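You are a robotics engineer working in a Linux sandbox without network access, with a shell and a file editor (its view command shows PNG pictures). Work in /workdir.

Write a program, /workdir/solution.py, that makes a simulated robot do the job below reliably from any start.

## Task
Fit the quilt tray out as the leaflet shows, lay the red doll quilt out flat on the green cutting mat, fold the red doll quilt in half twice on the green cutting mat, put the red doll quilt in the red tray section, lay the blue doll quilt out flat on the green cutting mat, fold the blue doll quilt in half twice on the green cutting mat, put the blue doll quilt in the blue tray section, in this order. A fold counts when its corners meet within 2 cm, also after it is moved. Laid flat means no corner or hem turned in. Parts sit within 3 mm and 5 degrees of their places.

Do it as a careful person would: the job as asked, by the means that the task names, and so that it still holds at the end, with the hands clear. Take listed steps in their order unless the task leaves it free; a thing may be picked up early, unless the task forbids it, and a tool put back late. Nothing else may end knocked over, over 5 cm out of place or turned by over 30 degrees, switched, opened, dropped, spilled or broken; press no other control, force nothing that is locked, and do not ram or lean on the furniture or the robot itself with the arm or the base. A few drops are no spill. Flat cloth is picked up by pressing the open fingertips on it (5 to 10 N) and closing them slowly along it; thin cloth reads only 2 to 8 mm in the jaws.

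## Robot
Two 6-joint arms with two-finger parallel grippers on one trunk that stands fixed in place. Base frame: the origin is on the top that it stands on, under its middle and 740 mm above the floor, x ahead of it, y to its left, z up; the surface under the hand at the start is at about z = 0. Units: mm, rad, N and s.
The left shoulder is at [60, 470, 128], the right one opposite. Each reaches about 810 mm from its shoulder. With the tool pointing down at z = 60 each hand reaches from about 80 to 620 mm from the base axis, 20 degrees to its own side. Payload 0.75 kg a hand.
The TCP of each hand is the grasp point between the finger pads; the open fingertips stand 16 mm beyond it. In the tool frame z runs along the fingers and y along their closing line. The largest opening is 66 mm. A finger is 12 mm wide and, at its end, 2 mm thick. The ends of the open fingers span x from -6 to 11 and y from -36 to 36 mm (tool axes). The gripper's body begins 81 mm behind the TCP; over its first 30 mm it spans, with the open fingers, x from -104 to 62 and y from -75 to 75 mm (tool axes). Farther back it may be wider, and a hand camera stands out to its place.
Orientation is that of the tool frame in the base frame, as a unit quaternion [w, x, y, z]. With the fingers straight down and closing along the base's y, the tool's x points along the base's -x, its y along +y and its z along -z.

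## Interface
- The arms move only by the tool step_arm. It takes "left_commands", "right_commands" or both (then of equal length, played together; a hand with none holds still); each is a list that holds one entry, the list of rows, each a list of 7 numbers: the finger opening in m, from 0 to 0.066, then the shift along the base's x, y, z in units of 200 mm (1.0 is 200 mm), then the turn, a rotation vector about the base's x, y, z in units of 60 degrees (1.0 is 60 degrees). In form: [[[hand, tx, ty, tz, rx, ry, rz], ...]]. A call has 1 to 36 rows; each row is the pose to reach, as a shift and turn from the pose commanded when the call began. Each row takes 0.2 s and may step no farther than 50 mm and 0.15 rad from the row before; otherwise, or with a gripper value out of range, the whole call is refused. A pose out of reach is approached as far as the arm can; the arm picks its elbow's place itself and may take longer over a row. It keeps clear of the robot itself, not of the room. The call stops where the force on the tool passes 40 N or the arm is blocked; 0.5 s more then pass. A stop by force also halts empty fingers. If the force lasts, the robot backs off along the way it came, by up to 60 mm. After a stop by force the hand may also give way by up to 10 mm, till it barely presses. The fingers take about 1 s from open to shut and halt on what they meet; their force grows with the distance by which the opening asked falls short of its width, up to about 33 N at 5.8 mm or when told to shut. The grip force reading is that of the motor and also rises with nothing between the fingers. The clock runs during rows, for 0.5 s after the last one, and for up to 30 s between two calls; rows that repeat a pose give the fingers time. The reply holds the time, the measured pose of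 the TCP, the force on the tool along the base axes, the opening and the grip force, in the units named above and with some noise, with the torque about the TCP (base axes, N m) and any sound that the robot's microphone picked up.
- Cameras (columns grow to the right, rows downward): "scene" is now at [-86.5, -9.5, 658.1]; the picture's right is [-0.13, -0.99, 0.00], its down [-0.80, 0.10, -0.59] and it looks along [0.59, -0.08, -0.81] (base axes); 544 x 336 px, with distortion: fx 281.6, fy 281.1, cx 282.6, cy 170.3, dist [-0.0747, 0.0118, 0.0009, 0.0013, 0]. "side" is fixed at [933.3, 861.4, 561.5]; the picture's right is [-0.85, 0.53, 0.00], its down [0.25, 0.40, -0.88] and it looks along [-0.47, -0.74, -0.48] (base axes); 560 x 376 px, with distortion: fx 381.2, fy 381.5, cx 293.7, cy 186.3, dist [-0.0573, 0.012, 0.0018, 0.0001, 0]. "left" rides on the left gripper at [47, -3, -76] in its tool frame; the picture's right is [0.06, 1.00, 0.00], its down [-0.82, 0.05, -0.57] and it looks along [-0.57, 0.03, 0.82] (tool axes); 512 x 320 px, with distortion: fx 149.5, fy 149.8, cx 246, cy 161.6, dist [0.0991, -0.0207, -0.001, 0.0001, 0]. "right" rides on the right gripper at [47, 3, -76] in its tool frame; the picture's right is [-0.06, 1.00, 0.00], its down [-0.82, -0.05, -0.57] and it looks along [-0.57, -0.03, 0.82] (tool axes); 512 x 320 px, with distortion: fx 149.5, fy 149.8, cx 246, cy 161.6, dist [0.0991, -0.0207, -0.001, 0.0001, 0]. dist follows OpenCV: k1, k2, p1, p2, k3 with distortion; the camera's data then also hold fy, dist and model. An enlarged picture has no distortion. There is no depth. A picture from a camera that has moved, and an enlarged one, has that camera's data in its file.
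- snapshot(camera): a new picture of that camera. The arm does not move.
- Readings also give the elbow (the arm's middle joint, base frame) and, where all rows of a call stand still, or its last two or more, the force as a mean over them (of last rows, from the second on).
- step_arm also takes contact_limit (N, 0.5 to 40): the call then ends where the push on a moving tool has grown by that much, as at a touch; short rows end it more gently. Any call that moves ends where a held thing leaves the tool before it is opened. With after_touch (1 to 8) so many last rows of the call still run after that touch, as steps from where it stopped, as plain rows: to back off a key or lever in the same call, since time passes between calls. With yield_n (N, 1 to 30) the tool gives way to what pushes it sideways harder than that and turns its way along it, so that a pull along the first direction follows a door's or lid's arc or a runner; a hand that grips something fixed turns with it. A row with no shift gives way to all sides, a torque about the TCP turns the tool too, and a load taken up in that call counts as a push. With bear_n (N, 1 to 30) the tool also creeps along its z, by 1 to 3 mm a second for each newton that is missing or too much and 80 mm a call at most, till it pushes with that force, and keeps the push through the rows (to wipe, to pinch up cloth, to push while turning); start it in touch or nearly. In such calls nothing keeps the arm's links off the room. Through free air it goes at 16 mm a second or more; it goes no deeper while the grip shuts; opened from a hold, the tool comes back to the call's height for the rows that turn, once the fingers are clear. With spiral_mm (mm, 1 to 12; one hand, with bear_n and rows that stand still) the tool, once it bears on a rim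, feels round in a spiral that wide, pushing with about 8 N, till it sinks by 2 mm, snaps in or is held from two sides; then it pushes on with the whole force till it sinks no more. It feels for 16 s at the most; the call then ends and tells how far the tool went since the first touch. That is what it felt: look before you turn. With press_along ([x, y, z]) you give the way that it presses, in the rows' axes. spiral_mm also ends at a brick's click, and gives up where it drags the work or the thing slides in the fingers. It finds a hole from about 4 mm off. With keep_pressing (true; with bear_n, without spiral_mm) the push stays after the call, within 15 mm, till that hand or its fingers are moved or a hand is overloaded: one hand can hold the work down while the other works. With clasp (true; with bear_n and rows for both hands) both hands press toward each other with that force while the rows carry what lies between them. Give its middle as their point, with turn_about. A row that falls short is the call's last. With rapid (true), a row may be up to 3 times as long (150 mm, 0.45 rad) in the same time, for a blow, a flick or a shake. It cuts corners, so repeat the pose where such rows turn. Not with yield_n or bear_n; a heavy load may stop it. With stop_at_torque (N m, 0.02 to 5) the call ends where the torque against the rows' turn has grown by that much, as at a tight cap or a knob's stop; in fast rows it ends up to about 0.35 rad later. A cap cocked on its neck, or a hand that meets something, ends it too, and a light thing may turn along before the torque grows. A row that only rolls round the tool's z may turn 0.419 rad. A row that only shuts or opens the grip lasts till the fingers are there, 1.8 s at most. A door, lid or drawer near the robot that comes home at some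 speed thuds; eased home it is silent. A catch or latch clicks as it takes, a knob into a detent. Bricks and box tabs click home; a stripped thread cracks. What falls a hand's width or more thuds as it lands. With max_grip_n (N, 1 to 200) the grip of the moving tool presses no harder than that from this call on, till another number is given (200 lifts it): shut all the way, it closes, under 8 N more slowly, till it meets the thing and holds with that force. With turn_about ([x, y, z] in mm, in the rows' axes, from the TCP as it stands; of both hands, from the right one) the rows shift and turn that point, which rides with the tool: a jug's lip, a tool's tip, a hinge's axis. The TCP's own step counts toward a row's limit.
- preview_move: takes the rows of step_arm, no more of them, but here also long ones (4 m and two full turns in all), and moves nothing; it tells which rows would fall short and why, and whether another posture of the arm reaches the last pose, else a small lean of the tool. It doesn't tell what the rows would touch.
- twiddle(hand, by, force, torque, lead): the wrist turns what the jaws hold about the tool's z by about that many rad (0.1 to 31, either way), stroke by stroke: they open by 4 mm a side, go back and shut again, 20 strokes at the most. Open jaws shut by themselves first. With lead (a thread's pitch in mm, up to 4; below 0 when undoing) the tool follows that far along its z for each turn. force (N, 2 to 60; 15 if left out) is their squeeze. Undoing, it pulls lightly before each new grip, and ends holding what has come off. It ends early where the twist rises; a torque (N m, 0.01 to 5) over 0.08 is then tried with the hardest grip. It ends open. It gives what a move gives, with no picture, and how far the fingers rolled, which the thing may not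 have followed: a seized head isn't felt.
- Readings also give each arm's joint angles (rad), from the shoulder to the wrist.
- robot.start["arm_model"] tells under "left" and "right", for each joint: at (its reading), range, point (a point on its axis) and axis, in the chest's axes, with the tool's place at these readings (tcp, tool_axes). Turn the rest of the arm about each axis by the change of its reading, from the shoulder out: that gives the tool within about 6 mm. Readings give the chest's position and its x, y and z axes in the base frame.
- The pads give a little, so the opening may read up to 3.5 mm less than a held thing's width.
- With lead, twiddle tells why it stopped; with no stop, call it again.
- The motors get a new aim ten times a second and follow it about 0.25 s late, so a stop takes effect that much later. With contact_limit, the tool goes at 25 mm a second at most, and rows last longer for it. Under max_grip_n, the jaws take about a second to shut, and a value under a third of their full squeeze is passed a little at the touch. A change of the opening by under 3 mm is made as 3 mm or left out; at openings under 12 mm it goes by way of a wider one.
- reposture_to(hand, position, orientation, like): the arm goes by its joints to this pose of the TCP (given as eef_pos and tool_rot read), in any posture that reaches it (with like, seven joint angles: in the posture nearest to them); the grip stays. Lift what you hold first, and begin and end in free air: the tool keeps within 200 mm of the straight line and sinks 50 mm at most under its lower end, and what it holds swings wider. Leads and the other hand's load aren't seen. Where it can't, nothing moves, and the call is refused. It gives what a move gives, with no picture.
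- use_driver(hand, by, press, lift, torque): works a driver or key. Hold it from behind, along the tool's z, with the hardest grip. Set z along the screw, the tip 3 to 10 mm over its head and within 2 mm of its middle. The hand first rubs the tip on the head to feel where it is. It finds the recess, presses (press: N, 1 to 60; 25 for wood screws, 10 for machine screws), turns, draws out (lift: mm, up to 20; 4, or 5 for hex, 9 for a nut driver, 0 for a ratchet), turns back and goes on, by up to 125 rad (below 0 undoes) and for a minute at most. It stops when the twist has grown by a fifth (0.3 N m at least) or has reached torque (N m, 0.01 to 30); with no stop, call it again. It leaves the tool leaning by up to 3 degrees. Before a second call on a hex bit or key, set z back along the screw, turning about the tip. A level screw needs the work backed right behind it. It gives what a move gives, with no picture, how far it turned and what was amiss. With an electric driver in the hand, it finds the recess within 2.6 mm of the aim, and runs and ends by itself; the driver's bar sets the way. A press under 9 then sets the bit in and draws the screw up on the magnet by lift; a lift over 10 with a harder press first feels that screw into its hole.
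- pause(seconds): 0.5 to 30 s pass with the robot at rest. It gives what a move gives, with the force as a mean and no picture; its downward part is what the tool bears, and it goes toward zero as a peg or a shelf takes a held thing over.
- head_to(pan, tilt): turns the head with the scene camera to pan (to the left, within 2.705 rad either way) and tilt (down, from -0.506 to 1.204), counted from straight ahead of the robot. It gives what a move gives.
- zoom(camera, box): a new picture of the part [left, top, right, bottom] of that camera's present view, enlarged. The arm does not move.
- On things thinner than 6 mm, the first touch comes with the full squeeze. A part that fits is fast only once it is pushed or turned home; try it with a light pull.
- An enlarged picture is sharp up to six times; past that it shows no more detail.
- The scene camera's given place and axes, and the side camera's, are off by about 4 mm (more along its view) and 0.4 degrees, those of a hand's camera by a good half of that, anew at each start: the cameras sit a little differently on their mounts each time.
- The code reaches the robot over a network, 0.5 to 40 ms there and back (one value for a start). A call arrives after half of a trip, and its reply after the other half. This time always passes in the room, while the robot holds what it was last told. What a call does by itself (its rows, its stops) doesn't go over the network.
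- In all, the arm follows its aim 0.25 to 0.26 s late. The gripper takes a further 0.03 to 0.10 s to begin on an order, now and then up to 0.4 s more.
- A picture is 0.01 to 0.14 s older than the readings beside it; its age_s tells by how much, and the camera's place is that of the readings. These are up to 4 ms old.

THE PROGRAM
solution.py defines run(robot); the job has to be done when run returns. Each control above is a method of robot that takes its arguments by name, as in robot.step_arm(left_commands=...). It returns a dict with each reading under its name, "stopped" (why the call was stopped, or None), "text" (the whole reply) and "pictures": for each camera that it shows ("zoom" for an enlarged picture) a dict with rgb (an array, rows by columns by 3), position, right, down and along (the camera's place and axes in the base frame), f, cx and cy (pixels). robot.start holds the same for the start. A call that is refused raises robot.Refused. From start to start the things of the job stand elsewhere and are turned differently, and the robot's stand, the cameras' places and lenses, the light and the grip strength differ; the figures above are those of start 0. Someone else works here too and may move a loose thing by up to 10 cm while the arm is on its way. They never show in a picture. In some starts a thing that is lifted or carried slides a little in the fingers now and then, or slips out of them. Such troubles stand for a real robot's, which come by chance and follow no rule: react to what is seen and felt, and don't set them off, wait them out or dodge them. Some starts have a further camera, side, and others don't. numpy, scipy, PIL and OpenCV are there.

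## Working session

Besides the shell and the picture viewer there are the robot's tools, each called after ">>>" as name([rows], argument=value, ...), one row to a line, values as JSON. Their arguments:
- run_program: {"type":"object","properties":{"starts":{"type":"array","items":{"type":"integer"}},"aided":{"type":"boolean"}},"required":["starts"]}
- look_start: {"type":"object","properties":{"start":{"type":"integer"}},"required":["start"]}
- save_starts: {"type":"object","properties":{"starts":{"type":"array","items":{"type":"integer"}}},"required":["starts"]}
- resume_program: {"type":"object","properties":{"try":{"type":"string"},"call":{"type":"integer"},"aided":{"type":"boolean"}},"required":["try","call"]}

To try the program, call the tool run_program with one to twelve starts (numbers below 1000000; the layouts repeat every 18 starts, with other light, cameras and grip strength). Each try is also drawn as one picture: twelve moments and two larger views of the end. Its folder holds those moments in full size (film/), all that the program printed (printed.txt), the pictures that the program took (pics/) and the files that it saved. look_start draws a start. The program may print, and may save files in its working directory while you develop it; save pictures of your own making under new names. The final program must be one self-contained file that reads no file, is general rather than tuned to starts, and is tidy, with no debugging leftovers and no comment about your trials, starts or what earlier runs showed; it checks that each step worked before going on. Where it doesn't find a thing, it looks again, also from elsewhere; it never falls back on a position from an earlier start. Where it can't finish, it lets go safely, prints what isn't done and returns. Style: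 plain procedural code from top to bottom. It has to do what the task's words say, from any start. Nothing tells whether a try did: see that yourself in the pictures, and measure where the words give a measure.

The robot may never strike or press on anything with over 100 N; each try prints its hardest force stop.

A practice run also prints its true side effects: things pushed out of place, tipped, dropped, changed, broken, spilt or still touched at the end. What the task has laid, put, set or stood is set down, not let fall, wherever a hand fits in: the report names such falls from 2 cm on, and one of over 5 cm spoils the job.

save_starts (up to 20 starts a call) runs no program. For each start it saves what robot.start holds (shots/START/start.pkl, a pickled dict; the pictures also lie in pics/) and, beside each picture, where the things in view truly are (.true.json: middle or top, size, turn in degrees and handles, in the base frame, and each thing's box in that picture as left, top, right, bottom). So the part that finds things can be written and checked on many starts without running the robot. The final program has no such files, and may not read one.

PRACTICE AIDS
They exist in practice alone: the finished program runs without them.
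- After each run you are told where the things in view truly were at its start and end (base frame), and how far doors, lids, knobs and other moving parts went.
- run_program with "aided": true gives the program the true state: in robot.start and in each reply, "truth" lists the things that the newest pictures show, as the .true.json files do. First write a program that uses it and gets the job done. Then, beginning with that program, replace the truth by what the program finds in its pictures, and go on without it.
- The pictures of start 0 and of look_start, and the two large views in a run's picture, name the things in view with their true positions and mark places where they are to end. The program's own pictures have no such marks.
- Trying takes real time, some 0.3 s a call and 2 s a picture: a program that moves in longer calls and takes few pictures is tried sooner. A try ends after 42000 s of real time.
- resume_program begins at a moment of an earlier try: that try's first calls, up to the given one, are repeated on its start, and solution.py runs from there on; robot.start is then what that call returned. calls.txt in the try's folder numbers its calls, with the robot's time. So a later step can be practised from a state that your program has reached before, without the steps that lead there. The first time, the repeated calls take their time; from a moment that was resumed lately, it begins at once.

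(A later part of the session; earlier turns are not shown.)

```bash
cd /workdir && wc -l src/*.py && cat build.sh && cat exp/devc.py | head -80 && cat exp/k1.py
```

```text
   78 src/00_head.py
  210 src/10_arm.py
  274 src/20_camera.py
  219 src/30_shapes.py
  317 src/40_fit.py
  179 src/50_see_cloth.py
  334 src/60_flatten.py
  200 src/70_fold.py
   97 src/80_stow.py
   36 src/90_main.py
 1944 total
#!/bin/bash
# build.sh expN  -> dev build ; build.sh expN r -> resume build ; build.sh -> final build
cd /workdir
if [ -z "$1" ]; then cat src/*.py > solution.py; elif [ -z "$2" ]; then cat src/*.py exp/dev.py exp/devc.py exp/$1.py > solution.py; else cat src/*.py exp/dev.py exp/resume_state.py exp/devc.py exp/$1.py > solution.py; fi
python3 -c "import ast;ast.parse(open('solution.py').read())" && wc -l solution.py

# ---- cloth dev hooks
NAMES={'red':'red doll quilt','blue':'blue doll quilt'}
CAP=1050
def true_quilt(colour):
    q=truth(NAMES[colour]); m=truth('green cutting mat')
    if m: state['true mat']=np.array(m[0]['top'][:2],float)
    if not q or 'true mat' not in state: return None,None
    q=q[0]; C=np.array(q['own_corners'],float); C[:,:2]=turned(C[:,:2]-state['true mat'],state['mat'][2])+state['mat'][:2]
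    return C,q
def tell(colour,tag):
    C,q=true_quilt(colour)
    if C is None: return
    if q['lies_open']<0.42 and np.ptp(C[:,:2],axis=0).max()<70:
        o=np.argsort(C[:,2]); d=C[o,:2]-C[o[0],:2]
        log('TRUE',colour,tag,'pack at',C[o[0],:2].round(),'order',o,'d',d[1:].round().astype(int).tolist(),'z',C[o,2],'top',q['top_z'],'SPREAD %.0f'%max(np.linalg.norm(a-b) for a in d for b in d))
    else: log('TRUE',colour,tag,C.round().astype(int).tolist(),'open',q['lies_open'],'top',q['top_z'])
def note(kind,**kw):
    c=state.get('colour'); state.setdefault('events',[]).append(dict(kind=kind,k=len(CAMS)-1,t=state['readings']['t'],colour=c,C=true_quilt(c)[0] if c else None,tools={h:true_tool(h) for h in HANDS},gap={h:gap(h) for h in HANDS},**kw))
def noted(name,before=False):
    fn=globals()[name]
    def g(*a,**kw):
        log('>>',name)
        if before: note(name+'>',args=a)
        r=fn(*a,**kw); state['phase']=name; note(name,args=[x for x in a if not callable(x) and not (isinstance(x,dict) and 'rgb' in x) and np.size(x)<50],r=r if np.size(r)<50 else None); log('<<',name,np.round(r,1).tolist() if isinstance(r,np.ndarray) and r.size<10 else r if np.size(r)<10 else ''); return r
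    globals()[name]=g
_qo=quilt_outline
def quilt_outline(colour,*a,**kw):
    state['colour']=colour; state['tag']=colour+' '+state.get('phase',''); o=_qo(colour,*a,**kw); tell(colour,state.get('phase',''))
    CAMS[-1]['outline']=o; CAMS[-1]['C']=true_quilt(colour)[0]
    if o is not None: F=four_corners(o); log('SEEN',F.round().astype(int).tolist(),side_lengths(F).round(),'rough %.0f'%roughness(o,F))
    return o
_sq=seek_quilt
def seek_quilt(colour):
    if state['readings']['t']>CAP: raise Unfinished('dev cap')
    return _sq(colour)
_pinch=close_on
def close_on(grasps,*a,**kw):
    for c in CAMS[::-1]:
        if 'outline' in c: c['grasps']=[g[0] for g in grasps.values()]; break
    r=_pinch(grasps,*a,**kw); log('PINCH',{h:(fmt(g[0]),gap(h)) for h,g in grasps.items()}); return r
def stage(tag,hands=HANDS,pics=False):
    mid=np.mean([where(h) for h in hands],0); state['tag']=tag
    if 'truth' in state['readings']: zoom('scene',square_around(mid,190)); tell(state['colour'],tag)
    note(tag)
    if pics: side(square_around(mid,130,20))
def doing(name,short):
    fn=globals()[name]
    def g(*a,**kw):
        state['doing']=short; r=fn(*a,**kw); state['doing']=None; return r
    globals()[name]=g
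doing('fold_by_hem','f1'); doing('fold_by_end','f2'); doing('clamp_open_end','cl'); doing('draw_into_section','pa')
_sa=shut_along
def shut_along(ways,o):
    if state.get('doing') and o[0]>60: stage(state['doing']+'in',list(ways))
    _sa(ways,o)
    if state.get('doing'): stage(state['doing']+'shut',list(ways),state['doing']=='cl')
_lg=let_go
def let_go(hands,*a):
    if state.get('doing') in('f2','pa'): stage(state['doing']+'end',list(hands),True)
    _lg(hands,*a)
_rl=let_fall_toward
def let_fall_toward(a):
    stage('f1end',pics=True); _rl(a)
_mt=cv2.matchTemplate; QS=[]
def _match(*a):
    r=_mt(*a); QS.append(float(r.max())); return r
cv2.matchTemplate=_match
_fp=find_print
def find_print(*a):
    QS.clear(); r=_fp(*a); log('MATCH %.2f'%max(QS)); note('match',q=max(QS),r=r); return r
for _n in ('lay_by_hem','lay_by_corner','lay_flat','corner_print','lower_corners','fold_by_hem','corner_offset','folded_corners','slide','fold_by_end','fold_twice','clamp_open_end','lies_in_section','quilt_at_tray','put_away','quilt_has_moved'): noted(_n)
_pa=put_away
def put_away(colour):
    r=_pa(colour); tell(colour,'stowed'); dump(); return r
_run=run
def whole():
    global begin
    b,begin=begin,lambda r:None
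    try: _run(state['robot'])
run=guarded(whole)
```

```bash
cd /workdir && cat src/70_fold.py src/80_stow.py src/90_main.py
```

```text
# ---------------------------------------------------------------- folding

HEM_BITE, HEM_INSET, END_BITE, END_INSET = 40.0, 22.0, 32.0, 60.0
# The fingers stop so far short of the lower hem, since the cloth that they hold unrolls when they let go.
HEM_SHORT = {"left": 38.5, "right": 32.0}
# The upper layer ends up inside the second fold and creeps out at both ends, so it is laid to the right.
CREEP, HEM_ASIDE = {"left": 19.5, "right": 5.5}, 8.0
# The way over of the strip's end: share of the way, and height as a share of it.
ARC = ((0.03, 0.09), (0.12, 0.22), (0.3, 0.35), (0.5, 0.39), (0.7, 0.33), (0.88, 0.19), (0.97, 0.08), (1, 0))
# Where on the mat a quilt of two and of four layers is worked on, and the bearing of its far end there.
WORK_PLACE = {2: ((-22, 46), 0.61), 4: ((-70, 100), np.pi / 2)}


def lower_corners(colour, guess):
    """The left and right end of a hem that lies on the mat near a guess, while the rest is held up.

    None where it isn't seen whole, as with a corner tucked under.
    """
    hem, away = guess.mean(0), turned(unit(guess[0] - guess[1]), -np.pi / 2)
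    camera = zoom("scene", square_around(hem + 40 * away, 190))
    depth = (table_cells() - hem) @ away
    mask = largest(quilt_mask(camera, colour) & (depth < 90))
    if mask.sum() * CELL ** 2 < 6000:
        return None
    outline = outline_of(camera, largest(mask & (depth < np.percentile(depth[mask], 5) + 65)), LAYER)
    ends = turned(four_corners(turned(outline, -bearing(away))), bearing(away))[[3, 0]]
    blunt = np.linalg.norm(outline[:, None] - ends, axis=2).min(0).max()
    wider = np.linalg.norm(ends[0] - ends[1]) - np.linalg.norm(guess[0] - guess[1])
    return ends if max(blunt, abs(wider)) < 10.5 else None


def let_fall_toward(away):
    """Opens both hands while their lower fingers stay in place, and draws them out."""
    commands, openings = {}, np.linspace(0, 36, 8)
    for hand in HANDS:
        closing = tool_axes(where(hand))[:, 1]
        closing = closing * np.sign(closing[:2] @ away)
        rows = rows_along(hand, [where(hand) + np.r_[closing * width / 2, 0, 0, 0] for width in openings])
        commands[hand + "_commands"] = [[[width / 1000, *row[1:]] for width, row in zip(openings[1:], rows)]]
        state["opening"][hand] = openings[-1]
    call("step_arm", **commands)
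    draw_back(HANDS)


def fold_by_hem(colour, corners):
    """Hangs a flat quilt from its near hem, lays its lower half down away from the robot and the upper half back on it.

    Gives the left and right end of the lower hem, or None where that failed.
    """
    (away, leftward), near = axes_of(corners), dict(zip(HANDS, corners[[3, 0]]))
    depth, breadth = side_lengths(corners).reshape(2, 2).mean(0)
    depth, breadth = (SHORT_SIDE, LONG_SIDE) if depth < breadth else (LONG_SIDE, SHORT_SIDE)
    held = pinch({hand: (np.r_[near[hand] + HEM_BITE * away - SIDE[hand] * HEM_INSET * leftward, 0,
                               bearing(-SIDE[hand] * leftward), 0, 0], away) for hand in HANDS}, HEM_BITE + 12)
    insets, width = [(where(hand)[:2] - near[hand]) @ leftward for hand in HANDS], span()
    if not lift_hem(held):
        return None
    drop, half = depth - HEM_BITE - 2, depth / 2 - HEM_BITE - 2
    hem = state["mat"][:2] + [-85 - depth / 4, 20]

    def station(x, z, tilt):
        return facing(hem + [x, width / 2], hem + [x, -width / 2], z, tilt)

    carry([station(10, 200, 0), station(-7, drop + 25, -0.2)], rest=3)
    way = ((23, drop - 8, -0.3), (85, drop - 30, -0.3), (130, 0.68 * drop, -0.3), (depth / 2 + 18, half + 8, -0.2))
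    carry([station(*place) for place in way], step=22)
    guess = hem + np.array([[0, breadth / 2], [0, -breadth / 2]])
    seen = lower_corners(colour, guess)
    lower = guess if seen is None else seen
    leftward = unit(lower[0] - lower[1])
    away = turned(leftward, -np.pi / 2)
    ends = [end + (inset - HEM_ASIDE) * leftward + HEM_SHORT[hand] * away for hand, end, inset in zip(HANDS, lower, insets)]
    way = ((1.0, 0.95, 0), (0.55, 0.8, 0.2), (0.22, 0.55, 0.3), (0.07, 0.3, 0.71))
    carry([facing(*(ends + share * half * away), height * half, tilt) for share, height, tilt in way], step=15)
    for _ in range(2):
        carry([facing(*ends, 20.0, 0.7)], step=5, rest=1)
    kept = len(holding(HANDS)) == 2
    let_fall_toward(away)
    state["let go at"] = hem + depth * away
    return seen if kept else None


def folded_corners(colour, layers):
    """The corners of a neatly folded quilt's outline, or None; its near end is the one toward the robot's right."""
    outline = quilt_outline(colour, 8 + 4 * layers)
    if outline is None:
        return None
    along = (WORK_PLACE[2][1] + WORK_PLACE[4][1]) / 2
    corners = turned(four_corners(turned(outline, -along)), along)
    depth, width = side_lengths(corners).reshape(2, 2).mean(0)
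    least, most = (SHORT_SIDE - 15, LONG_SIDE + 24) if layers == 2 else (120, 178)
    return corners if least < depth < most and 120 < width < 170 and roughness(outline, corners) < 18 else None


def slide(corners, layers, goal, turn):
    """Presses on a folded quilt and slides it over the mat: its middle to a goal, turning on the way."""
    (away, leftward), middle = axes_of(corners), corners.mean(0)
    if layers == 2:
        points = {"left": corners[2] - 55 * away - 42 * leftward, "right": corners[3] + 55 * away - 65 * leftward}
        yaw, height, opening = bearing(away), 8.0, 40.0
    else:
        points, yaw, height, opening = {"left": middle}, bearing(away) - np.pi, 22.0, 60.0

    def pose(hand, share, z):
        place = middle + share * (goal - middle) + turned(points[hand] - middle, share * turn)
        return reaching(hand, at_height(place, z), yaw + share * turn, reach=578)

    state["opening"].update({hand: opening for hand in points})
    if press_on({hand: pose(hand, 0, height) for hand in points}, 4.0):
        move({hand: [pose(hand, share, where(hand)[2]) for share in np.linspace(0, 1, 9)[1:]] for hand in points},
             step=12, rest=1, bear_n=4.0, press_along=DOWN)
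        move({hand: raised(where(hand), 50) for hand in points}, step=15)


def come_down_on(colour, layers, press):
    """Slides a folded quilt to its work place and presses on it there; gives its corners, or None if it isn't neat."""
    place, along = WORK_PLACE[layers]
    for _ in range(6):
        corners = folded_corners(colour, layers)
        if corners is None:
            break
        goal, turn = state["mat"][:2] + place, along - bearing(axes_of(corners)[0])
        if np.linalg.norm(goal - corners.mean(0)) > 20 or abs(turn) > 0.15:
            slide(corners, layers, goal, turn)
        elif press(corners):
            return corners
    return None


def tilted(point, away, tilt):
    """The left hand's pose that closes along a way and tilts along it; it leans aside as its reach needs."""
    for aside in np.arange(0, 0.9, 0.03):
        pose = np.r_[point, bearing(away) - np.pi / 2, tilt * away + aside * turned(away, -np.pi / 2)]
        if wrist_distance("left", pose) < WRIST_REACH:
            break
    return pose


def end_grasp(corners):
    away, leftward = axes_of(corners)
    scoop = tilted(at_height(corners[2] - END_INSET * leftward - END_BITE * away, 0), away, -0.45)
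    return {"left": (scoop + np.r_[0, 0, 0, 0, 0.45 * away], -away)}


def press_far_end(corners):
    return press_open(end_grasp(corners), END_BITE + 15, 10.0, 4.5)


def fold_by_end(colour, corners):
    """Scoops up the once folded quilt's far end, on which the left hand presses, and lays it on the near end.

    Gives the lower corner at the open side, or None where that failed.
    """
    away, leftward = axes_of(corners)
    close_on(end_grasp(corners), END_BITE + 15, 10.0)
    if gap("left") < 3.5:
        let_go(["left"], 40.0)
        return None
    start = where("left")[:3]
    inset = (corners[2] - start[:2]) @ leftward
    short = END_BITE if gap("left") > 5.5 else END_BITE - 11

    def arc(corner):
        end = at_height(corner - inset * leftward + short * away, 27.0)
        return [tilted(start + share * (end - start) + height * np.linalg.norm(end - start) * UP, away,
                       np.interp(share, (0, 0.3, 1), (-0.45, 0, 0.35))) for share, height in ARC]

    move({"left": arc(corners[3])[:4]}, step=20)
    seen = lower_corners(colour, corners[[3, 0]])
    lower = corners[3] if seen is None else seen[0]
    way = arc(lower)
    move({"left": [*way[4:-1], raised(way[-1], 9)]}, step=20)
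    for _ in range(2):
        move({"left": way[-1]}, step=4, rest=1)
    kept = holding(["left"])
    let_go(["left"], 26.0)
    return lower if kept else None


def fold_twice(colour, corners, allowance):
    """Folds a flat quilt in half twice; tells whether its corners came together well enough to bear being moved."""
    away, leftward = axes_of(corners)
    prints = [corner_print(corners[3], np.array([away, -leftward])), corner_print(corners[0], np.array([away, leftward]))]
    far_print = corner_print(corners[2], np.array([-leftward, -away]))
    lower = fold_by_hem(colour, corners)
    if lower is None:
        return False
    leftward = unit(lower[0] - lower[1])
    for hand, known, end in zip(HANDS, prints, lower):
        offset = corner_offset(known, end, np.array([turned(leftward, -np.pi / 2), -SIDE[hand] * leftward]), 2 * LAYER)
        if np.linalg.norm(offset - [0, CREEP[hand]]) > 14 + allowance:
            return False
    corners = come_down_on(colour, 2, press_far_end)
    lower = None if corners is None else fold_by_end(colour, corners)
    if lower is None:
        return False
    offset = corner_offset(far_print, lower, axes_of(corners) * [[1], [-1]], 3 * LAYER)
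    return np.linalg.norm(offset - [3, 0]) < 10 + allowance


# ---------------------------------------------------------------- putting a quilt away

SECTION = {"red": -103.0, "blue": 103.0}
SHOVEL_LEAN, SHOVEL_DEPTH = 1.03, 40.0
# The way in over the tray's left wall: distance from the tray's middle line, height and lean.
WAY_IN = ((137, 240, 0.5), (124, 178, 0.5), (92, 150, 0.55), (58, 118, 0.6), (27, 82, 0.6), (0, 50, 0.58),
          (-24, 30, 0.55), (-38, 22, 0.52))


def hold_down(corners):
    away = axes_of(corners)[0]
    state["opening"]["left"] = 40.0
    return press_on({"left": np.r_[corners[[0, 3]].mean(0) + 86 * away, 24, bearing(away) - np.pi, -0.35 * away]}, 4.0)


def shovelling(tip, inward, opening, lean):
    """The pose whose lower fingertip is at a point, with the hand leaning along its closing line."""
    return np.r_[tip + opening / 2 * np.r_[inward * np.cos(lean), np.sin(lean)], bearing(inward) - np.pi / 2, inward * lean]


def shovel(edge, inward):
    """Slides the right hand's lower finger under an edge that is held down, and shuts the fingers on it."""
    state["opening"]["right"] = WIDE_OPEN
    start = shovelling(at_height(edge - 14 * inward, -4), inward, WIDE_OPEN, SHOVEL_LEAN)
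    press_on({"right": start}, 1.5, check=False)
    tip = at_height(edge + SHOVEL_DEPTH * inward, where("right")[2] - start[2] - 4)
    goal = shovelling(tip, inward, WIDE_OPEN, SHOVEL_LEAN)
    for _ in range(3):
        short = (goal - where("right"))[:2] @ inward
        if short > 3:
            move({"right": where("right") + np.r_[short * inward, 0, 0, 0, 0]}, step=4, rest=1)
    lag, openings = where("right") - goal, np.r_[np.linspace(WIDE_OPEN, 0, 12), 0]
    shut_along({"right": [lag + shovelling(tip + (WIDE_OPEN - opening) / 11 * UP, inward, opening,
                                           np.interp(opening, (0, WIDE_OPEN), (0.85, SHOVEL_LEAN)))
                          for opening in openings]}, openings)


def clamp_open_end(corners):
    """Takes the open end of the folded quilt that the left hand holds down; tells whether that got its four layers."""
    shovel(corners[[0, 3]].mean(0), axes_of(corners)[0])
    clamped = 9.0 < gap("right") < 13.5
    if not clamped:
        let_go(["right"], 46.0)
    move({"left": raised(where("left"), 60)}, step=15)
    park(["left"])
    return clamped


def draw_into_section(colour, corners):
    """Lifts the clamped quilt and draws it into its section, so that its layers stay taut."""
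    (away, leftward), now = axes_of(corners), where("right")
    along = SECTION[colour] + 7 - (now[:2] - corners.mean(0)) @ leftward
    move({"right": [np.r_[now[:2] + ahead * away, z, now[3], lean * away]
                    for ahead, z, lean in ((5, 40, 0.8), (20, 100, 0.6), (30, 160, 0.5), (10, 240, 0.5))]}, step=20)
    for _ in range(4):
        if not holding(["right"]):
            grip(["right"], WIDE_OPEN)
            return
        find_tray()
        tray = state["tray"]
        way = [np.r_[placed(tray, [along, across, z]), yaw_of(tray), lean * tray[:2, 1]] for across, z, lean in WAY_IN]
        if miss("right", way[0]) < 12:
            break
        move({"right": way[0]}, step=20, rest=3)
    move({"right": way[1:]}, step=14, rest=1)
    let_go(["right"], 46.0)


def lies_in_section(colour, known):
    """Whether a quilt's top layer, with its known print, lies flat in its section, and nothing on the walls."""
    park()
    find_tray()
    tray = state["tray"]
    cells = np.stack(np.mgrid[31:204:4.0, -102:103:4.0], -1)
    walls = (cells[..., 0] == 199) | (abs(cells[..., 1]) == 102)
    on_walls = np.any(list(tray_dyes(cells * [np.sign(SECTION[colour]), 1], 50.0).values()), 0) & walls
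    middle = placed(tray, [SECTION[colour], -5, FLOOR + 4 * LAYER])
    camera = zoom("scene", square_around(middle, 110, middle[2]))
    found = find_print(camera, known, middle[:2], np.array([tray[:2, 1], -tray[:2, 0]]), middle[2], MIDDLE_PATCH)
    return found is not None and on_walls.sum() < 4


def put_away(colour):
    """Puts a twice folded quilt in its section and tells whether it lies well; if not, it is left on the table."""
    corners = come_down_on(colour, 4, hold_down)
    if corners is None or not clamp_open_end(corners):
        return False
    known = print_at(state["last look"][0], corners.mean(0), axes_of(corners), 4 * LAYER, MIDDLE_PATCH)
    draw_into_section(colour, corners)
    if lies_in_section(colour, known):
        return True
    for _ in range(3):
        if not fetch_from_tray(colour):
            break
    return False


# ---------------------------------------------------------------- the job

def fold_and_put_away(colour):
    """Starts afresh from a flat quilt whenever a step comes out badly, and is a little less strict each time."""
    for attempt in range(10):
        if fold_twice(colour, lay_flat(colour), 1.2 * attempt) and put_away(colour):
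            return
    raise Unfinished(f"the {colour} quilt did not stay neatly folded")


def let_go_safely():
    """Lowers whatever the hands hold till it rests, lets go of it and takes them clear."""
    held = holding([hand for hand in HANDS if state["opening"][hand] == 0])
    if held:
        move({hand: raised(where(hand), 10 - where(hand)[2]) for hand in held}, step=8, contact_limit=10)
        let_go(held, WIDE_OPEN)
    park()


def run(robot):
    begin(robot)
    to_do = ["fit out the tray", "fold and put away the red quilt", "fold and put away the blue quilt"]
    try:
        calibrate()
        fit_out_tray()
        note_backdrop()
        to_do.pop(0)
        for colour in ("red", "blue"):
            fold_and_put_away(colour)
            to_do.pop(0)
    except (Unfinished, robot.Refused) as trouble:
        print(f"Stopped: {trouble}. Not done: {'; '.join(to_do)}.")
        let_go_safely()
    else:
        print("The tray is fitted out, and both quilts lie folded in their sections.")
```

```bash
cd /workdir && cat src/00_head.py src/10_arm.py src/20_camera.py
```

```text
"""Fits out the quilt tray, then flattens, folds and stows the two doll quilts.

Lengths are in mm and angles in rad. A hand's pose is the six numbers
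(x, y, z of the fingertips, yaw, lean toward x, lean toward y). At yaw 0 the
fingers close along y and the hand's camera looks ahead, along x.
"""
import re

import cv2
import numpy as np
from scipy import ndimage
from scipy.spatial.transform import Rotation

HANDS = ("left", "right")
SIDE = {"left": 1.0, "right": -1.0}
SHOULDER = {hand: np.array([60.0, 470.0 * SIDE[hand], 128.0]) for hand in HANDS}
PARK = {hand: np.array([250.0, 490.0 * SIDE[hand], 200.0, 0, 0, 0]) for hand in HANDS}
UPPER_ARM, FOREARM, WRIST_TO_TIP, TCP_TO_TIP = 306.0, 300.0, 216.0, 16.0
WRIST_REACH, FULL_REACH = 572.0, 590.0
JOINT_PLAY = np.array([1.8, 12.0, 6.0, 3.0, 2.5, 2.0]) / 1000
RUN_UP = np.array([18.0, 45.0, 40.0, 28.0, 28.0, 28.0]) / 1000
FINGERS_DOWN = np.diag([-1.0, 1.0, -1.0])
UP, DOWN = np.array([0.0, 0.0, 1.0]), [0, 0, -1]
WIDE_OPEN, THINNEST, FINGER_MIDDLE = 66.0, 0.8, 4.0

MAT_HALF, MAT_GRID = 190.0, 60.0
FLOOR, HOLDER_TOP, NOTCH, GROOVE = 6.0, 8.0, 44.0, 12.0
# Tones against the mat's, and their spread.
COLOURS = {"cedar": ((0.5, 0.78, -0.12), (0.13, 0.3, 0.3)), "lavender": ((0.83, 0, -0.08), (0.2, 0.2, 0.4)),
           "pale": ((0.2, 0.3, 0.25), (0.18, 0.3, 0.25)), "red": ((1.0, 0.95, -0.52), (0.2, 0.25, 0.5)),
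           "blue": ((0.53, -0.39, -0.3), (0.15, 0.2, 0.5))}

state = {}


class Unfinished(Exception):
    """A step could not be completed."""


# ---------------------------------------------------------------- geometry

def unit(vector):
    return vector / max(np.linalg.norm(vector), 1e-9)


def heading(angle):
    return np.array([np.cos(angle), np.sin(angle)])


def bearing(vector):
    return np.arctan2(vector[1], vector[0])


def wrap(angle, period=2 * np.pi):
    return (angle + period / 2) % period - period / 2


def spin(rotation_vector):
    return Rotation.from_rotvec(rotation_vector).as_matrix()


def spin_between(before, after):
    return Rotation.from_matrix(after @ before.T).as_rotvec()


def turned(points, angle):
    """Plane points turned about the origin."""
    return np.asarray(points) @ spin(angle * UP)[:2, :2].T


def at_height(points, z):
    points = np.asarray(points, float)[..., :2]
    return np.concatenate([points, np.broadcast_to(z, points.shape[:-1])[..., None]], -1)


def raised(pose, by):
    return pose + np.array([0, 0, by, 0, 0, 0])


# ---------------------------------------------------------------- arms

def call(name, **arguments):
    reply = getattr(state["robot"], name)(**arguments)
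    state["readings"].update(reply)
    if not reply["stopped"] and "out of reach" in reply["text"]:
        return {**reply, "stopped": "out of reach"}
    return reply


def tool_axes(pose):
    return spin([pose[5], -pose[4], 0]) @ spin(pose[3] * UP) @ FINGERS_DOWN


def outward(hand, point):
    """The bearing of a point as seen from the hand's shoulder."""
    return bearing(point[:2] - SHOULDER[hand][:2])


def pose_of(hand, tip, axes):
    lean = unit(axes[:2, 2]) * np.arccos(np.clip(-axes[2, 2], -1, 1))
    upright = spin([-lean[1], lean[0], 0]) @ axes @ FINGERS_DOWN
    middle = outward(hand, tip)
    return np.r_[tip, middle + wrap(bearing(upright[:, 0]) - middle), lean]


def wrist_distance(hand, pose):
    return np.linalg.norm(pose[:3] - WRIST_TO_TIP * tool_axes(pose)[:, 2] - SHOULDER[hand])


def reaching(hand, point, yaw, least_lean=0.0, level=False, reach=WRIST_REACH):
    """The pose at a point that leans outward no more than the reach needs.

    With level, it leans only so that both fingertips stay equally high.
    """
    away = heading(outward(hand, point))
    if level:
        away = heading(yaw) * np.sign(heading(yaw) @ away)
    for lean in np.arange(least_lean, 1.45, 0.02):
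        pose = np.r_[point, yaw, away * lean]
        if wrist_distance(hand, pose) < reach:
            break
    return pose


def jacobian(hand, tip, axes):
    """How the fingertips shift and turn with each of the six joints."""
    shoulder = SHOULDER[hand]
    wrist = tip - WRIST_TO_TIP * axes[:, 2]
    line = unit(wrist - shoulder)
    length = np.clip(np.linalg.norm(wrist - shoulder), 100, 600)
    across = unit(np.cross(UP, line))
    part = (length ** 2 + UPPER_ARM ** 2 - FOREARM ** 2) / (2 * length)
    elbow = shoulder + line * part + np.cross(line, across) * np.sqrt(UPPER_ARM ** 2 - part ** 2)
    fore = unit(wrist - elbow)
    joints = np.array([UP, across, across, fore, unit(np.cross(fore, axes[:, 2])), axes[:, 2]])
    pivots = np.array([shoulder, shoulder, elbow, wrist, wrist, tip])
    return np.vstack([np.cross(joints, tip - pivots).T, joints.T])


def error_terms(hand, tip, axes):
    """The pose error per unit of each joint, tool and base offset."""
    none, eye = np.zeros((3, 3)), np.eye(3)
    lever = np.cross(eye, tip - SHOULDER[hand]).T
    return np.hstack([0.03 * jacobian(hand, tip, axes),
                      np.block([[3 * axes, none], [none, 0.005 * axes]]),
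                      np.block([[6 * eye, 0.012 * lever], [none, 0.012 * eye]])])


def pose_error(hand, tip, axes):
    return error_terms(hand, tip, axes) @ state["offsets"][hand] + np.r_[axes @ state["fingers"][hand], 0, 0, 0]


def read_tool(hand):
    """The fingertips' place and the tool's axes as the motors read them."""
    w, x, y, z = state["readings"][hand + "_tool_rot"]
    axes = Rotation.from_quat([x, y, z, w]).as_matrix()
    return np.array(state["readings"][hand + "_eef_pos"]) + TCP_TO_TIP * axes[:, 2], axes


def true_tool(hand):
    tip, axes = read_tool(hand)
    error = pose_error(hand, tip, axes)
    return tip + error[:3], spin(error[3:]) @ axes


def where(hand):
    return pose_of(hand, *true_tool(hand))


def as_read(hand, pose):
    """What the motors will read when the hand truly is at a pose."""
    tip, axes = pose[:3], tool_axes(pose)
    for _ in range(2):
        error = pose_error(hand, tip, axes)
        tip, axes = pose[:3] - error[:3], spin(-error[3:]) @ tool_axes(pose)
    return tip, axes


def gap(hand):
    return state["readings"][hand + "_finger_gap"]


def joint_turns(joints, shift):
    weight = np.array([1, 1, 1, 200, 200, 200.0])
    return np.linalg.lstsq(joints * weight[:, None], shift * weight, rcond=1e-2)[0]


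def rows_along(hand, poses, run_up=None):
    """The step_arm rows through poses, the first of which is the present one.

    A joint that changes direction is sent farther by its play. With run_up
    (a distance per pose), all joints come to the last pose the way they sink.
    """
    slack, sent, before = state["slack"][hand], [], None
    for index, pose in enumerate(poses):
        tip, axes = as_read(hand, pose)
        joints, back = jacobian(hand, tip, axes), 0.0
        if before and run_up:
            slack = np.where(joint_turns(joints, np.r_[-UP, 0, 0, 0]) < -3e-4, -1.0, 1.0)
            back = run_up[index] * RUN_UP
        elif before:
            turns = joint_turns(joints, np.r_[tip - before[0], spin_between(before[1], axes)])
            slack = np.clip(slack + np.clip(turns / 4e-4, -1, 1), -1, 1)
        before = tip, axes
        extra = joints @ ((JOINT_PLAY - back) * slack)
        axes = spin(extra[3:]) @ axes
        sent.append((tip + extra[:3] - TCP_TO_TIP * axes[:, 2], axes))
    state["slack"][hand] = slack
    return [np.r_[state["opening"][hand] / 1000, (tcp - sent[0][0]) / 200,
                  spin_between(sent[0][1], axes) / (np.pi / 3)].tolist() for tcp, axes in sent[1:]]


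def within_reach(hand, pose):
    """A pose, leaned farther outward if the arm is too short for it."""
    for _ in range(80):
        if wrist_distance(hand, pose) < FULL_REACH or np.hypot(*pose[4:]) > 1.55:
            break
        pose = pose + np.r_[0, 0, 0, 0, 0.02 * heading(outward(hand, pose))]
    return pose


def move(ways, step=34.0, rest=0, **options):
    """Moves hands together, each through its pose or poses; tells why it was stopped, if it was."""
    ways = {hand: np.vstack([where(hand), [within_reach(hand, pose) for pose in np.atleast_2d(way)]])
            for hand, way in ways.items()}
    legs = np.array([np.diff(way, axis=0) for way in ways.values()])
    length = np.linalg.norm(legs[..., :3], axis=2) / step
    turn = (abs(legs[..., 3]) + np.linalg.norm(legs[..., 4:], axis=2)) / 0.11
    marks = np.r_[0, np.cumsum(np.maximum(length, turn).max(0) + 1e-6)]
    times = np.linspace(0, marks[-1], max(2, int(np.ceil(marks[-1]))) + 1)
    times = np.r_[times, [marks[-1]] * rest]
    poses = {hand: np.array([np.interp(times, marks, column) for column in way.T]).T
             for hand, way in ways.items()}
    for first in range(0, len(times) - 1, 36):
        commands = {hand + "_commands": [rows_along(hand, poses[hand][first:first + 37])] for hand in ways}
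        stopped = call("step_arm", **commands, **options)["stopped"]
        if stopped and "left the tool" in stopped and all(gap(hand) > THINNEST for hand in ways):
            row = first + int(re.search(r"\d+", stopped).group())
            ahead = {hand: way[min(np.searchsorted(marks, times[row]), len(way) - 1):] for hand, way in ways.items()}
            return move(ahead, step, rest, **options)
        if stopped:
            return stopped
    return None


def miss(hand, goal):
    """How far a hand is from a pose; height and turns count for less."""
    return np.linalg.norm((where(hand) - goal) * [1, 1, 0.3, 40, 40, 40])


def settle(goals, within=0.6, tries=3):
    """Brings hands in free air exactly to poses: they back off upward and creep in."""
    run_up = [0, 0.2, 0.6, 1, 1, 0.7, 0.45, 0.28, 0.16, 0.08, 0.03, 0]
    far = {hand: goal for hand, goal in goals.items() if miss(hand, goal) > 8}
    if far:
        move(far)
    for _ in range(tries):
        commands = {}
        for hand, goal in goals.items():
            poses = [*np.linspace(where(hand), goal, 4), *[goal] * 8]
            commands[hand + "_commands"] = [rows_along(hand, poses, run_up)]
        call("step_arm", **commands)
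        goals = {hand: goal for hand, goal in goals.items() if miss(hand, goal) > within}
        if not goals:
            return


def hold_still(hands, rows=1, **options):
    commands = {hand + "_commands": [[[state["opening"][hand] / 1000] + [0.0] * 6] * rows] for hand in hands}
    return call("step_arm", **commands, **options)["stopped"]


def grip(hands, opening, **options):
    for hand in hands:
        state["opening"][hand] = opening
    return hold_still(hands, **options)


def park(hands=HANDS):
    """Takes hands up and out to the sides, clear of the work and of the scene camera's view."""
    ways = {}
    for hand in hands:
        now = where(hand)
        if np.linalg.norm(now[:3] - PARK[hand][:3]) > 40:
            ways[hand] = [reaching(hand, at_height(now, max(now[2], 130)), now[3], np.hypot(*now[4:])), PARK[hand]]
    if ways:
        move(ways)


# ---------------------------------------------------------------- cameras

def project(camera, points):
    """The pixels at which points are seen."""
    offset = np.asarray(points, float) - camera["position"]
    depth = np.maximum(offset @ camera["along"], 1.0)
    x, y = offset @ camera["right"] / depth, offset @ camera["down"] / depth
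    if "dist" in camera:
        k1, k2, p1, p2 = camera["dist"][:4]
        r = x * x + y * y
        scale = 1 + k1 * np.minimum(r, 3.5) + k2 * np.minimum(r, 3.5) ** 2
        x, y = (x * scale + 2 * p1 * x * y + p2 * (r + 2 * x * x),
                y * scale + 2 * p2 * x * y + p1 * (r + 2 * y * y))
    return np.stack([camera["f"] * x + camera["cx"], camera.get("fy", camera["f"]) * y + camera["cy"]], -1)


def rays(camera, pixels):
    lens = np.array([[camera["f"], 0, camera["cx"]], [0, camera.get("fy", camera["f"]), camera["cy"]], [0, 0, 1]])
    plain = cv2.undistortPointsIter(np.asarray(pixels, float).reshape(-1, 1, 2), lens,
                                    np.array(camera.get("dist", np.zeros(5))), None, None, (3, 30, 1e-6))[:, 0]
    return plain[:, :1] * camera["right"] + plain[:, 1:] * camera["down"] + camera["along"]


def on_plane(origin, directions, z=0.0):
    """Where rays from a point meet a level plane."""
    return (origin + directions * (z - origin[2]) / np.minimum(directions[:, 2:], -1e-3))[:, :2]


def shifted(camera, twist, pivot):
    """A camera shifted and turned about a pivot."""
    rotation = spin(twist[3:])
    axes = {key: rotation @ camera[key] for key in ("right", "down", "along")}
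    return {**camera, **axes, "position": pivot + twist[:3] + rotation @ (camera["position"] - pivot)}


def corrected(name, camera):
    """A camera's data with what is known of its error taken out."""
    camera = {**camera, "mat colour": state["mat colour"].get(name)}
    if name == "scene":
        return shifted(camera, state["scene error"], camera["position"])
    tip, axes = read_tool(name)
    return shifted(camera, error_terms(name, tip, axes) @ state["offsets"][name], tip)


def present_view(name):
    """The corrected data of a camera as it stands now."""
    camera, tip, axes = state["mounts"][name]
    if name != "scene":
        tip_now, axes_now = read_tool(name)
        camera = shifted(camera, np.r_[tip_now - tip, spin_between(axes, axes_now)], tip)
    return corrected(name, camera)


def snapshot(name):
    camera = call("snapshot", camera=name)["pictures"][name]
    state["mounts"][name] = (camera, *(read_tool(name) if name in HANDS else (None, None)))
    return corrected(name, camera)


def turn_head(pan, tilt):
    call("head_to", pan=pan, tilt=min(tilt, 1.2))
    snapshot("scene")


def zoom(name, points):
    """An enlarged picture that takes in the points."""
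    view = present_view(name)
    size = np.array(view["rgb"].shape[1::-1])
    pixels = project(view, points)
    low = np.clip(pixels.min(0), 0, size - 40)
    high = np.clip(pixels.max(0), low + 40, size)
    reply = call("zoom", camera=name, box=[int(value) for value in (*low, *high)])
    return corrected(name, reply["pictures"]["zoom"])


def from_above(camera, low, high, z=0.0, scale=1.0):
    """A level patch of the room as a map: rows run along x, columns along y."""
    grid = np.stack(np.meshgrid(np.arange(low[0], high[0], scale), np.arange(low[1], high[1], scale),
                                indexing="ij"), -1)
    pixels = project(camera, at_height(grid, z)).astype(np.float32)
    return cv2.remap(np.ascontiguousarray(camera["rgb"]), pixels[..., 0], pixels[..., 1], cv2.INTER_LINEAR)


def hue_mask(rgb, hues, least_saturation, least_value=50, blur=1.0):
    """The pixels whose hue (in degrees) lies in a range."""
    hsv = cv2.cvtColor(cv2.GaussianBlur(np.ascontiguousarray(rgb), (0, 0), blur), cv2.COLOR_RGB2HSV_FULL)
    inside = (hsv[..., 0] * (360 / 256) - hues[0]) % 360 <= hues[1] - hues[0]
    return inside & (hsv[..., 1] >= least_saturation) & (hsv[..., 2] >= least_value)


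def largest(mask):
    labels, count = ndimage.label(mask)
    if not count:
        return mask
    return labels == 1 + np.argmax(np.bincount(labels.ravel())[1:])


# ---------------------------------------------------------------- calibration on the mat's grid

def green(rgb):
    return hue_mask(rgb, (78, 182), 26, blur=1.5)


def tones(rgb):
    """How magenta, how warm and how bright pixels are, on a log scale."""
    return np.log(rgb + 10.0) @ np.array([[1, 1, 0], [-2, 0, 1], [1, -1, 0]])


def note_mat_colour(name, camera):
    state["mat colour"][name] = np.median(tones(camera["rgb"][largest(green(camera["rgb"]))]), 0)


def grid_marks(camera):
    """Pixels on the mat's bright lines, and the lines' normals there."""
    inside = ndimage.binary_erosion(largest(ndimage.binary_closing(green(camera["rgb"]), iterations=2)), iterations=4)
    light = np.log(camera["rgb"][..., :2].mean(2) + 10.0)
    du, dv, duu, dvv, duv = (ndimage.gaussian_filter(light, 1.3, order=order)
                             for order in ((0, 1), (1, 0), (0, 2), (2, 0), (1, 1)))
    bend = (duu + dvv) / 2 - np.hypot((duu - dvv) / 2, duv)
    angle = 0.5 * np.arctan2(-2 * duv, dvv - duu)
    normal = np.stack([np.cos(angle), np.sin(angle)], -1)
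    to_crest = -(du * normal[..., 0] + dv * normal[..., 1]) / np.minimum(bend, -1e-9)
    crest = inside & (abs(to_crest) < 0.55) & (bend < 0)
    if crest.sum() < 500:
        return np.zeros((0, 2)), np.zeros((0, 2))
    crest &= bend < np.percentile(bend[crest], 18)
    return np.argwhere(crest)[:, ::-1] + to_crest[crest, None] * normal[crest], normal[crest]


def on_mat(points):
    """Plane points in the mat's own axes."""
    return turned(points - state["mat"][:2], -state["mat"][2])


def fit_grid(camera, pivot):
    """The camera's error by the mat's grid, and its covariance; None where the grid doesn't fit."""
    pixels, normals = grid_marks(camera)
    if len(pixels) < 150:
        return None
    directions = rays(camera, pixels)

    def landing(directions, twist):
        origin = pivot + twist[:3] + spin(twist[3:]) @ (camera["position"] - pivot)
        return on_mat(on_plane(origin, directions @ spin(twist[3:]).T))

    still, index = np.zeros(6), np.arange(len(pixels))
    spots = landing(directions, still)
    tangent = landing(rays(camera, pixels + normals[:, ::-1] * [-1, 1]), still) - spots
    axis = (abs(tangent[:, 0]) > abs(tangent[:, 1])).astype(int)
    per_pixel = abs(landing(rays(camera, pixels + normals), still) - spots)[index, axis].clip(0.3)
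    prior = np.diag(np.array([8, 8, 8, 0.06, 0.06, 0.06]) ** -2.0)
    best = (0.25, None)
    for tilt in ((0, 0), (0.05, 0), (-0.05, 0), (0, 0.05), (0, -0.05)):
        twist = np.r_[0, 0, 0, tilt, 0]
        for width in (12, 8, 8, 5, 5, 3, 3, 2, 1, 1, 0.6, 0.6):
            across = landing(directions, twist)[index, axis]
            off = (across - np.clip(np.round(across / MAT_GRID), -3, 3) * MAT_GRID) / per_pixel
            slope = np.stack([(landing(directions, twist + nudge)[index, axis] - across) / per_pixel / 1e-4
                              for nudge in np.eye(6) * 1e-4], 1)
            weight = 0.1 / (width * (1 + (off / width) ** 2)) ** 2
            covariance = np.linalg.inv(slope.T @ (slope * weight[:, None]) + prior)
            twist = twist - covariance @ (slope.T @ (weight * off) + prior @ twist)
            twist[:2] = turned(wrap(turned(twist[:2], -state["mat"][2]), MAT_GRID), state["mat"][2])
        share = np.mean(abs(off) < 0.8) - 5 * np.mean(abs(landing(directions, twist)).max(1) > MAT_HALF + 5)
        if share > best[0] + 0.02:
            best = (share, (twist, covariance))
    return best[1]


def square_around(middle, half, z=0.0):
    return at_height(middle[:2] + half * np.array([[-1, -1], [-1, 1], [1, 1], [1, -1]]), z)


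def find_mat():
    """Finds the mat with the scene camera and corrects that camera by the grid."""
    state["scene error"] = np.zeros(6)
    camera = snapshot("scene")
    seen = largest(ndimage.binary_opening(green(camera["rgb"]), iterations=2))
    if seen.sum() < 2000:
        return False
    points = on_plane(camera["position"], rays(camera, np.argwhere(seen)[:, ::-1]))
    middle, size, angle = cv2.minAreaRect(points.astype(np.float32))
    if not 1.5 * MAT_HALF < min(size) <= max(size) < 2.3 * MAT_HALF:
        return False
    state["mat"] = np.r_[middle, wrap(np.radians(angle), np.pi / 2)]
    camera = zoom("scene", square_around(state["mat"], MAT_HALF + 20))
    pixels, _ = grid_marks(camera)
    if len(pixels) < 150:
        return False
    marks = on_plane(camera["position"], rays(camera, pixels)) - middle
    yaws = state["mat"][2] + np.linspace(-0.08, 0.08, 41)
    phases = np.array([np.exp(2j * np.pi * turned(marks, -yaw) / MAT_GRID).mean(0) for yaw in yaws])
    best = np.argmax(abs(phases).sum(1))
    state["mat"] = np.r_[middle + turned(np.angle(phases[best]) * MAT_GRID / (2 * np.pi), yaws[best]), yaws[best]]
    fit = fit_grid(camera, camera["position"])
    if fit:
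        state["scene error"] = fit[0]
        note_mat_colour("scene", camera)
    return fit is not None


def learn_offsets(hand):
    """Improves the hand's error model by one picture of the grid; tells whether that worked."""
    tip, axes = read_tool(hand)
    camera = snapshot(hand)
    fit = fit_grid(camera, true_tool(hand)[0])
    if fit is None:
        return False
    terms, doubt = error_terms(hand, tip, axes), state["doubt"][hand]
    spread = terms @ doubt @ terms.T + fit[1] + np.diag(np.array([0.4] * 3 + [0.002] * 3) ** 2)
    if fit[0] @ np.linalg.solve(spread, fit[0]) > 80:
        return False
    gain = doubt @ terms.T @ np.linalg.inv(spread)
    state["offsets"][hand] = state["offsets"][hand] + gain @ fit[0]
    state["doubt"][hand] = doubt - gain @ terms @ doubt
    note_mat_colour(hand, camera)
    return True


def finger_offset(pictures, camera, tip, axes):
    """How far the open fingertips lie from where their camera's data put them, in the tool's axes."""
    light = np.sort([picture.max(2) for picture in pictures], 0)[-2]
    light = cv2.GaussianBlur(cv2.resize(light, None, fx=4, fy=4, interpolation=cv2.INTER_CUBIC), (0, 0), 2)
    sights = []
    for side in (-1, 1):
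        near = project(camera, tip + axes @ [2, side * WIDE_OPEN / 2, 0]).astype(int) * 4
        u, v = np.meshgrid(np.arange(-70, 71) + near[0], np.arange(-70, 71) + near[1])
        dark = largest(light[v, u] < np.mean(np.percentile(light[v, u], (8, 55))))
        pixels = np.c_[u[dark], v[dark]]
        ends = [pixels[pixels @ way > (pixels @ way).max() - 1.5].mean(0)
                for way in ((-0.55 * side, -0.83), (-side, 0.08))]
        sight = rays(camera, (np.mean(ends, 0) - 1.5) / 4)[0] @ axes
        sights.append(sight / sight[2])
    depth = WIDE_OPEN / (sights[1][1] - sights[0][1])
    offset = (camera["position"] - tip) @ axes + depth * np.mean(sights, 0) - [FINGER_MIDDLE, 0, 0]
    return offset if np.linalg.norm(offset) < 14 else np.zeros(3)


def calibrate():
    """Ties the scene camera and both hands to the mat."""
    park()
    pan, tilt = state["readings"]["head pan, tilt"]
    for turn in ((0, 0), (0.3, 0), (-0.3, 0), (0, -0.2), (0, 0.2)):
        if any(turn):
            turn_head(pan + turn[0], tilt + turn[1])
        if find_mat():
            break
    else:
        raise Unfinished("the cutting mat was not found")
    stations = ((-60, 120, 150, -0.5, 0), (-150, 130, 120, 0.4, 0), (-120, 40, 110, -0.3, 0.35),
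                (20, 110, 110, -1.5, 0), (40, 90, 120, -0.8, 0.3), (-130, 100, 150, -1.3, 0))
    for hand in HANDS:
        good, pictures = 0, []
        for x, y, z, yaw, lean in stations:
            point = at_height(state["mat"][:2] + [x, y * SIDE[hand]], z)
            move({hand: reaching(hand, point, yaw * SIDE[hand], lean)}, rest=1)
            good += learn_offsets(hand)
            pictures.append(state["mounts"][hand][0]["rgb"])
        state["fingers"][hand] = finger_offset(pictures, *state["mounts"][hand])
        park([hand])
        if good < 2:
            raise Unfinished(f"the {hand} hand's camera could not see the mat's grid")


def begin(robot):
    start = robot.start
    state.clear()
    state.update(robot=robot, readings=dict(start),
                 opening={hand: WIDE_OPEN for hand in HANDS}, slack={hand: np.zeros(6) for hand in HANDS},
                 offsets={hand: np.zeros(18) for hand in HANDS}, doubt={hand: np.eye(18) for hand in HANDS})
    state["mat colour"], state["fingers"] = {}, {hand: np.zeros(3) for hand in HANDS}
    state["mounts"] = {hand: (start["pictures"][hand], *read_tool(hand)) for hand in HANDS}
```

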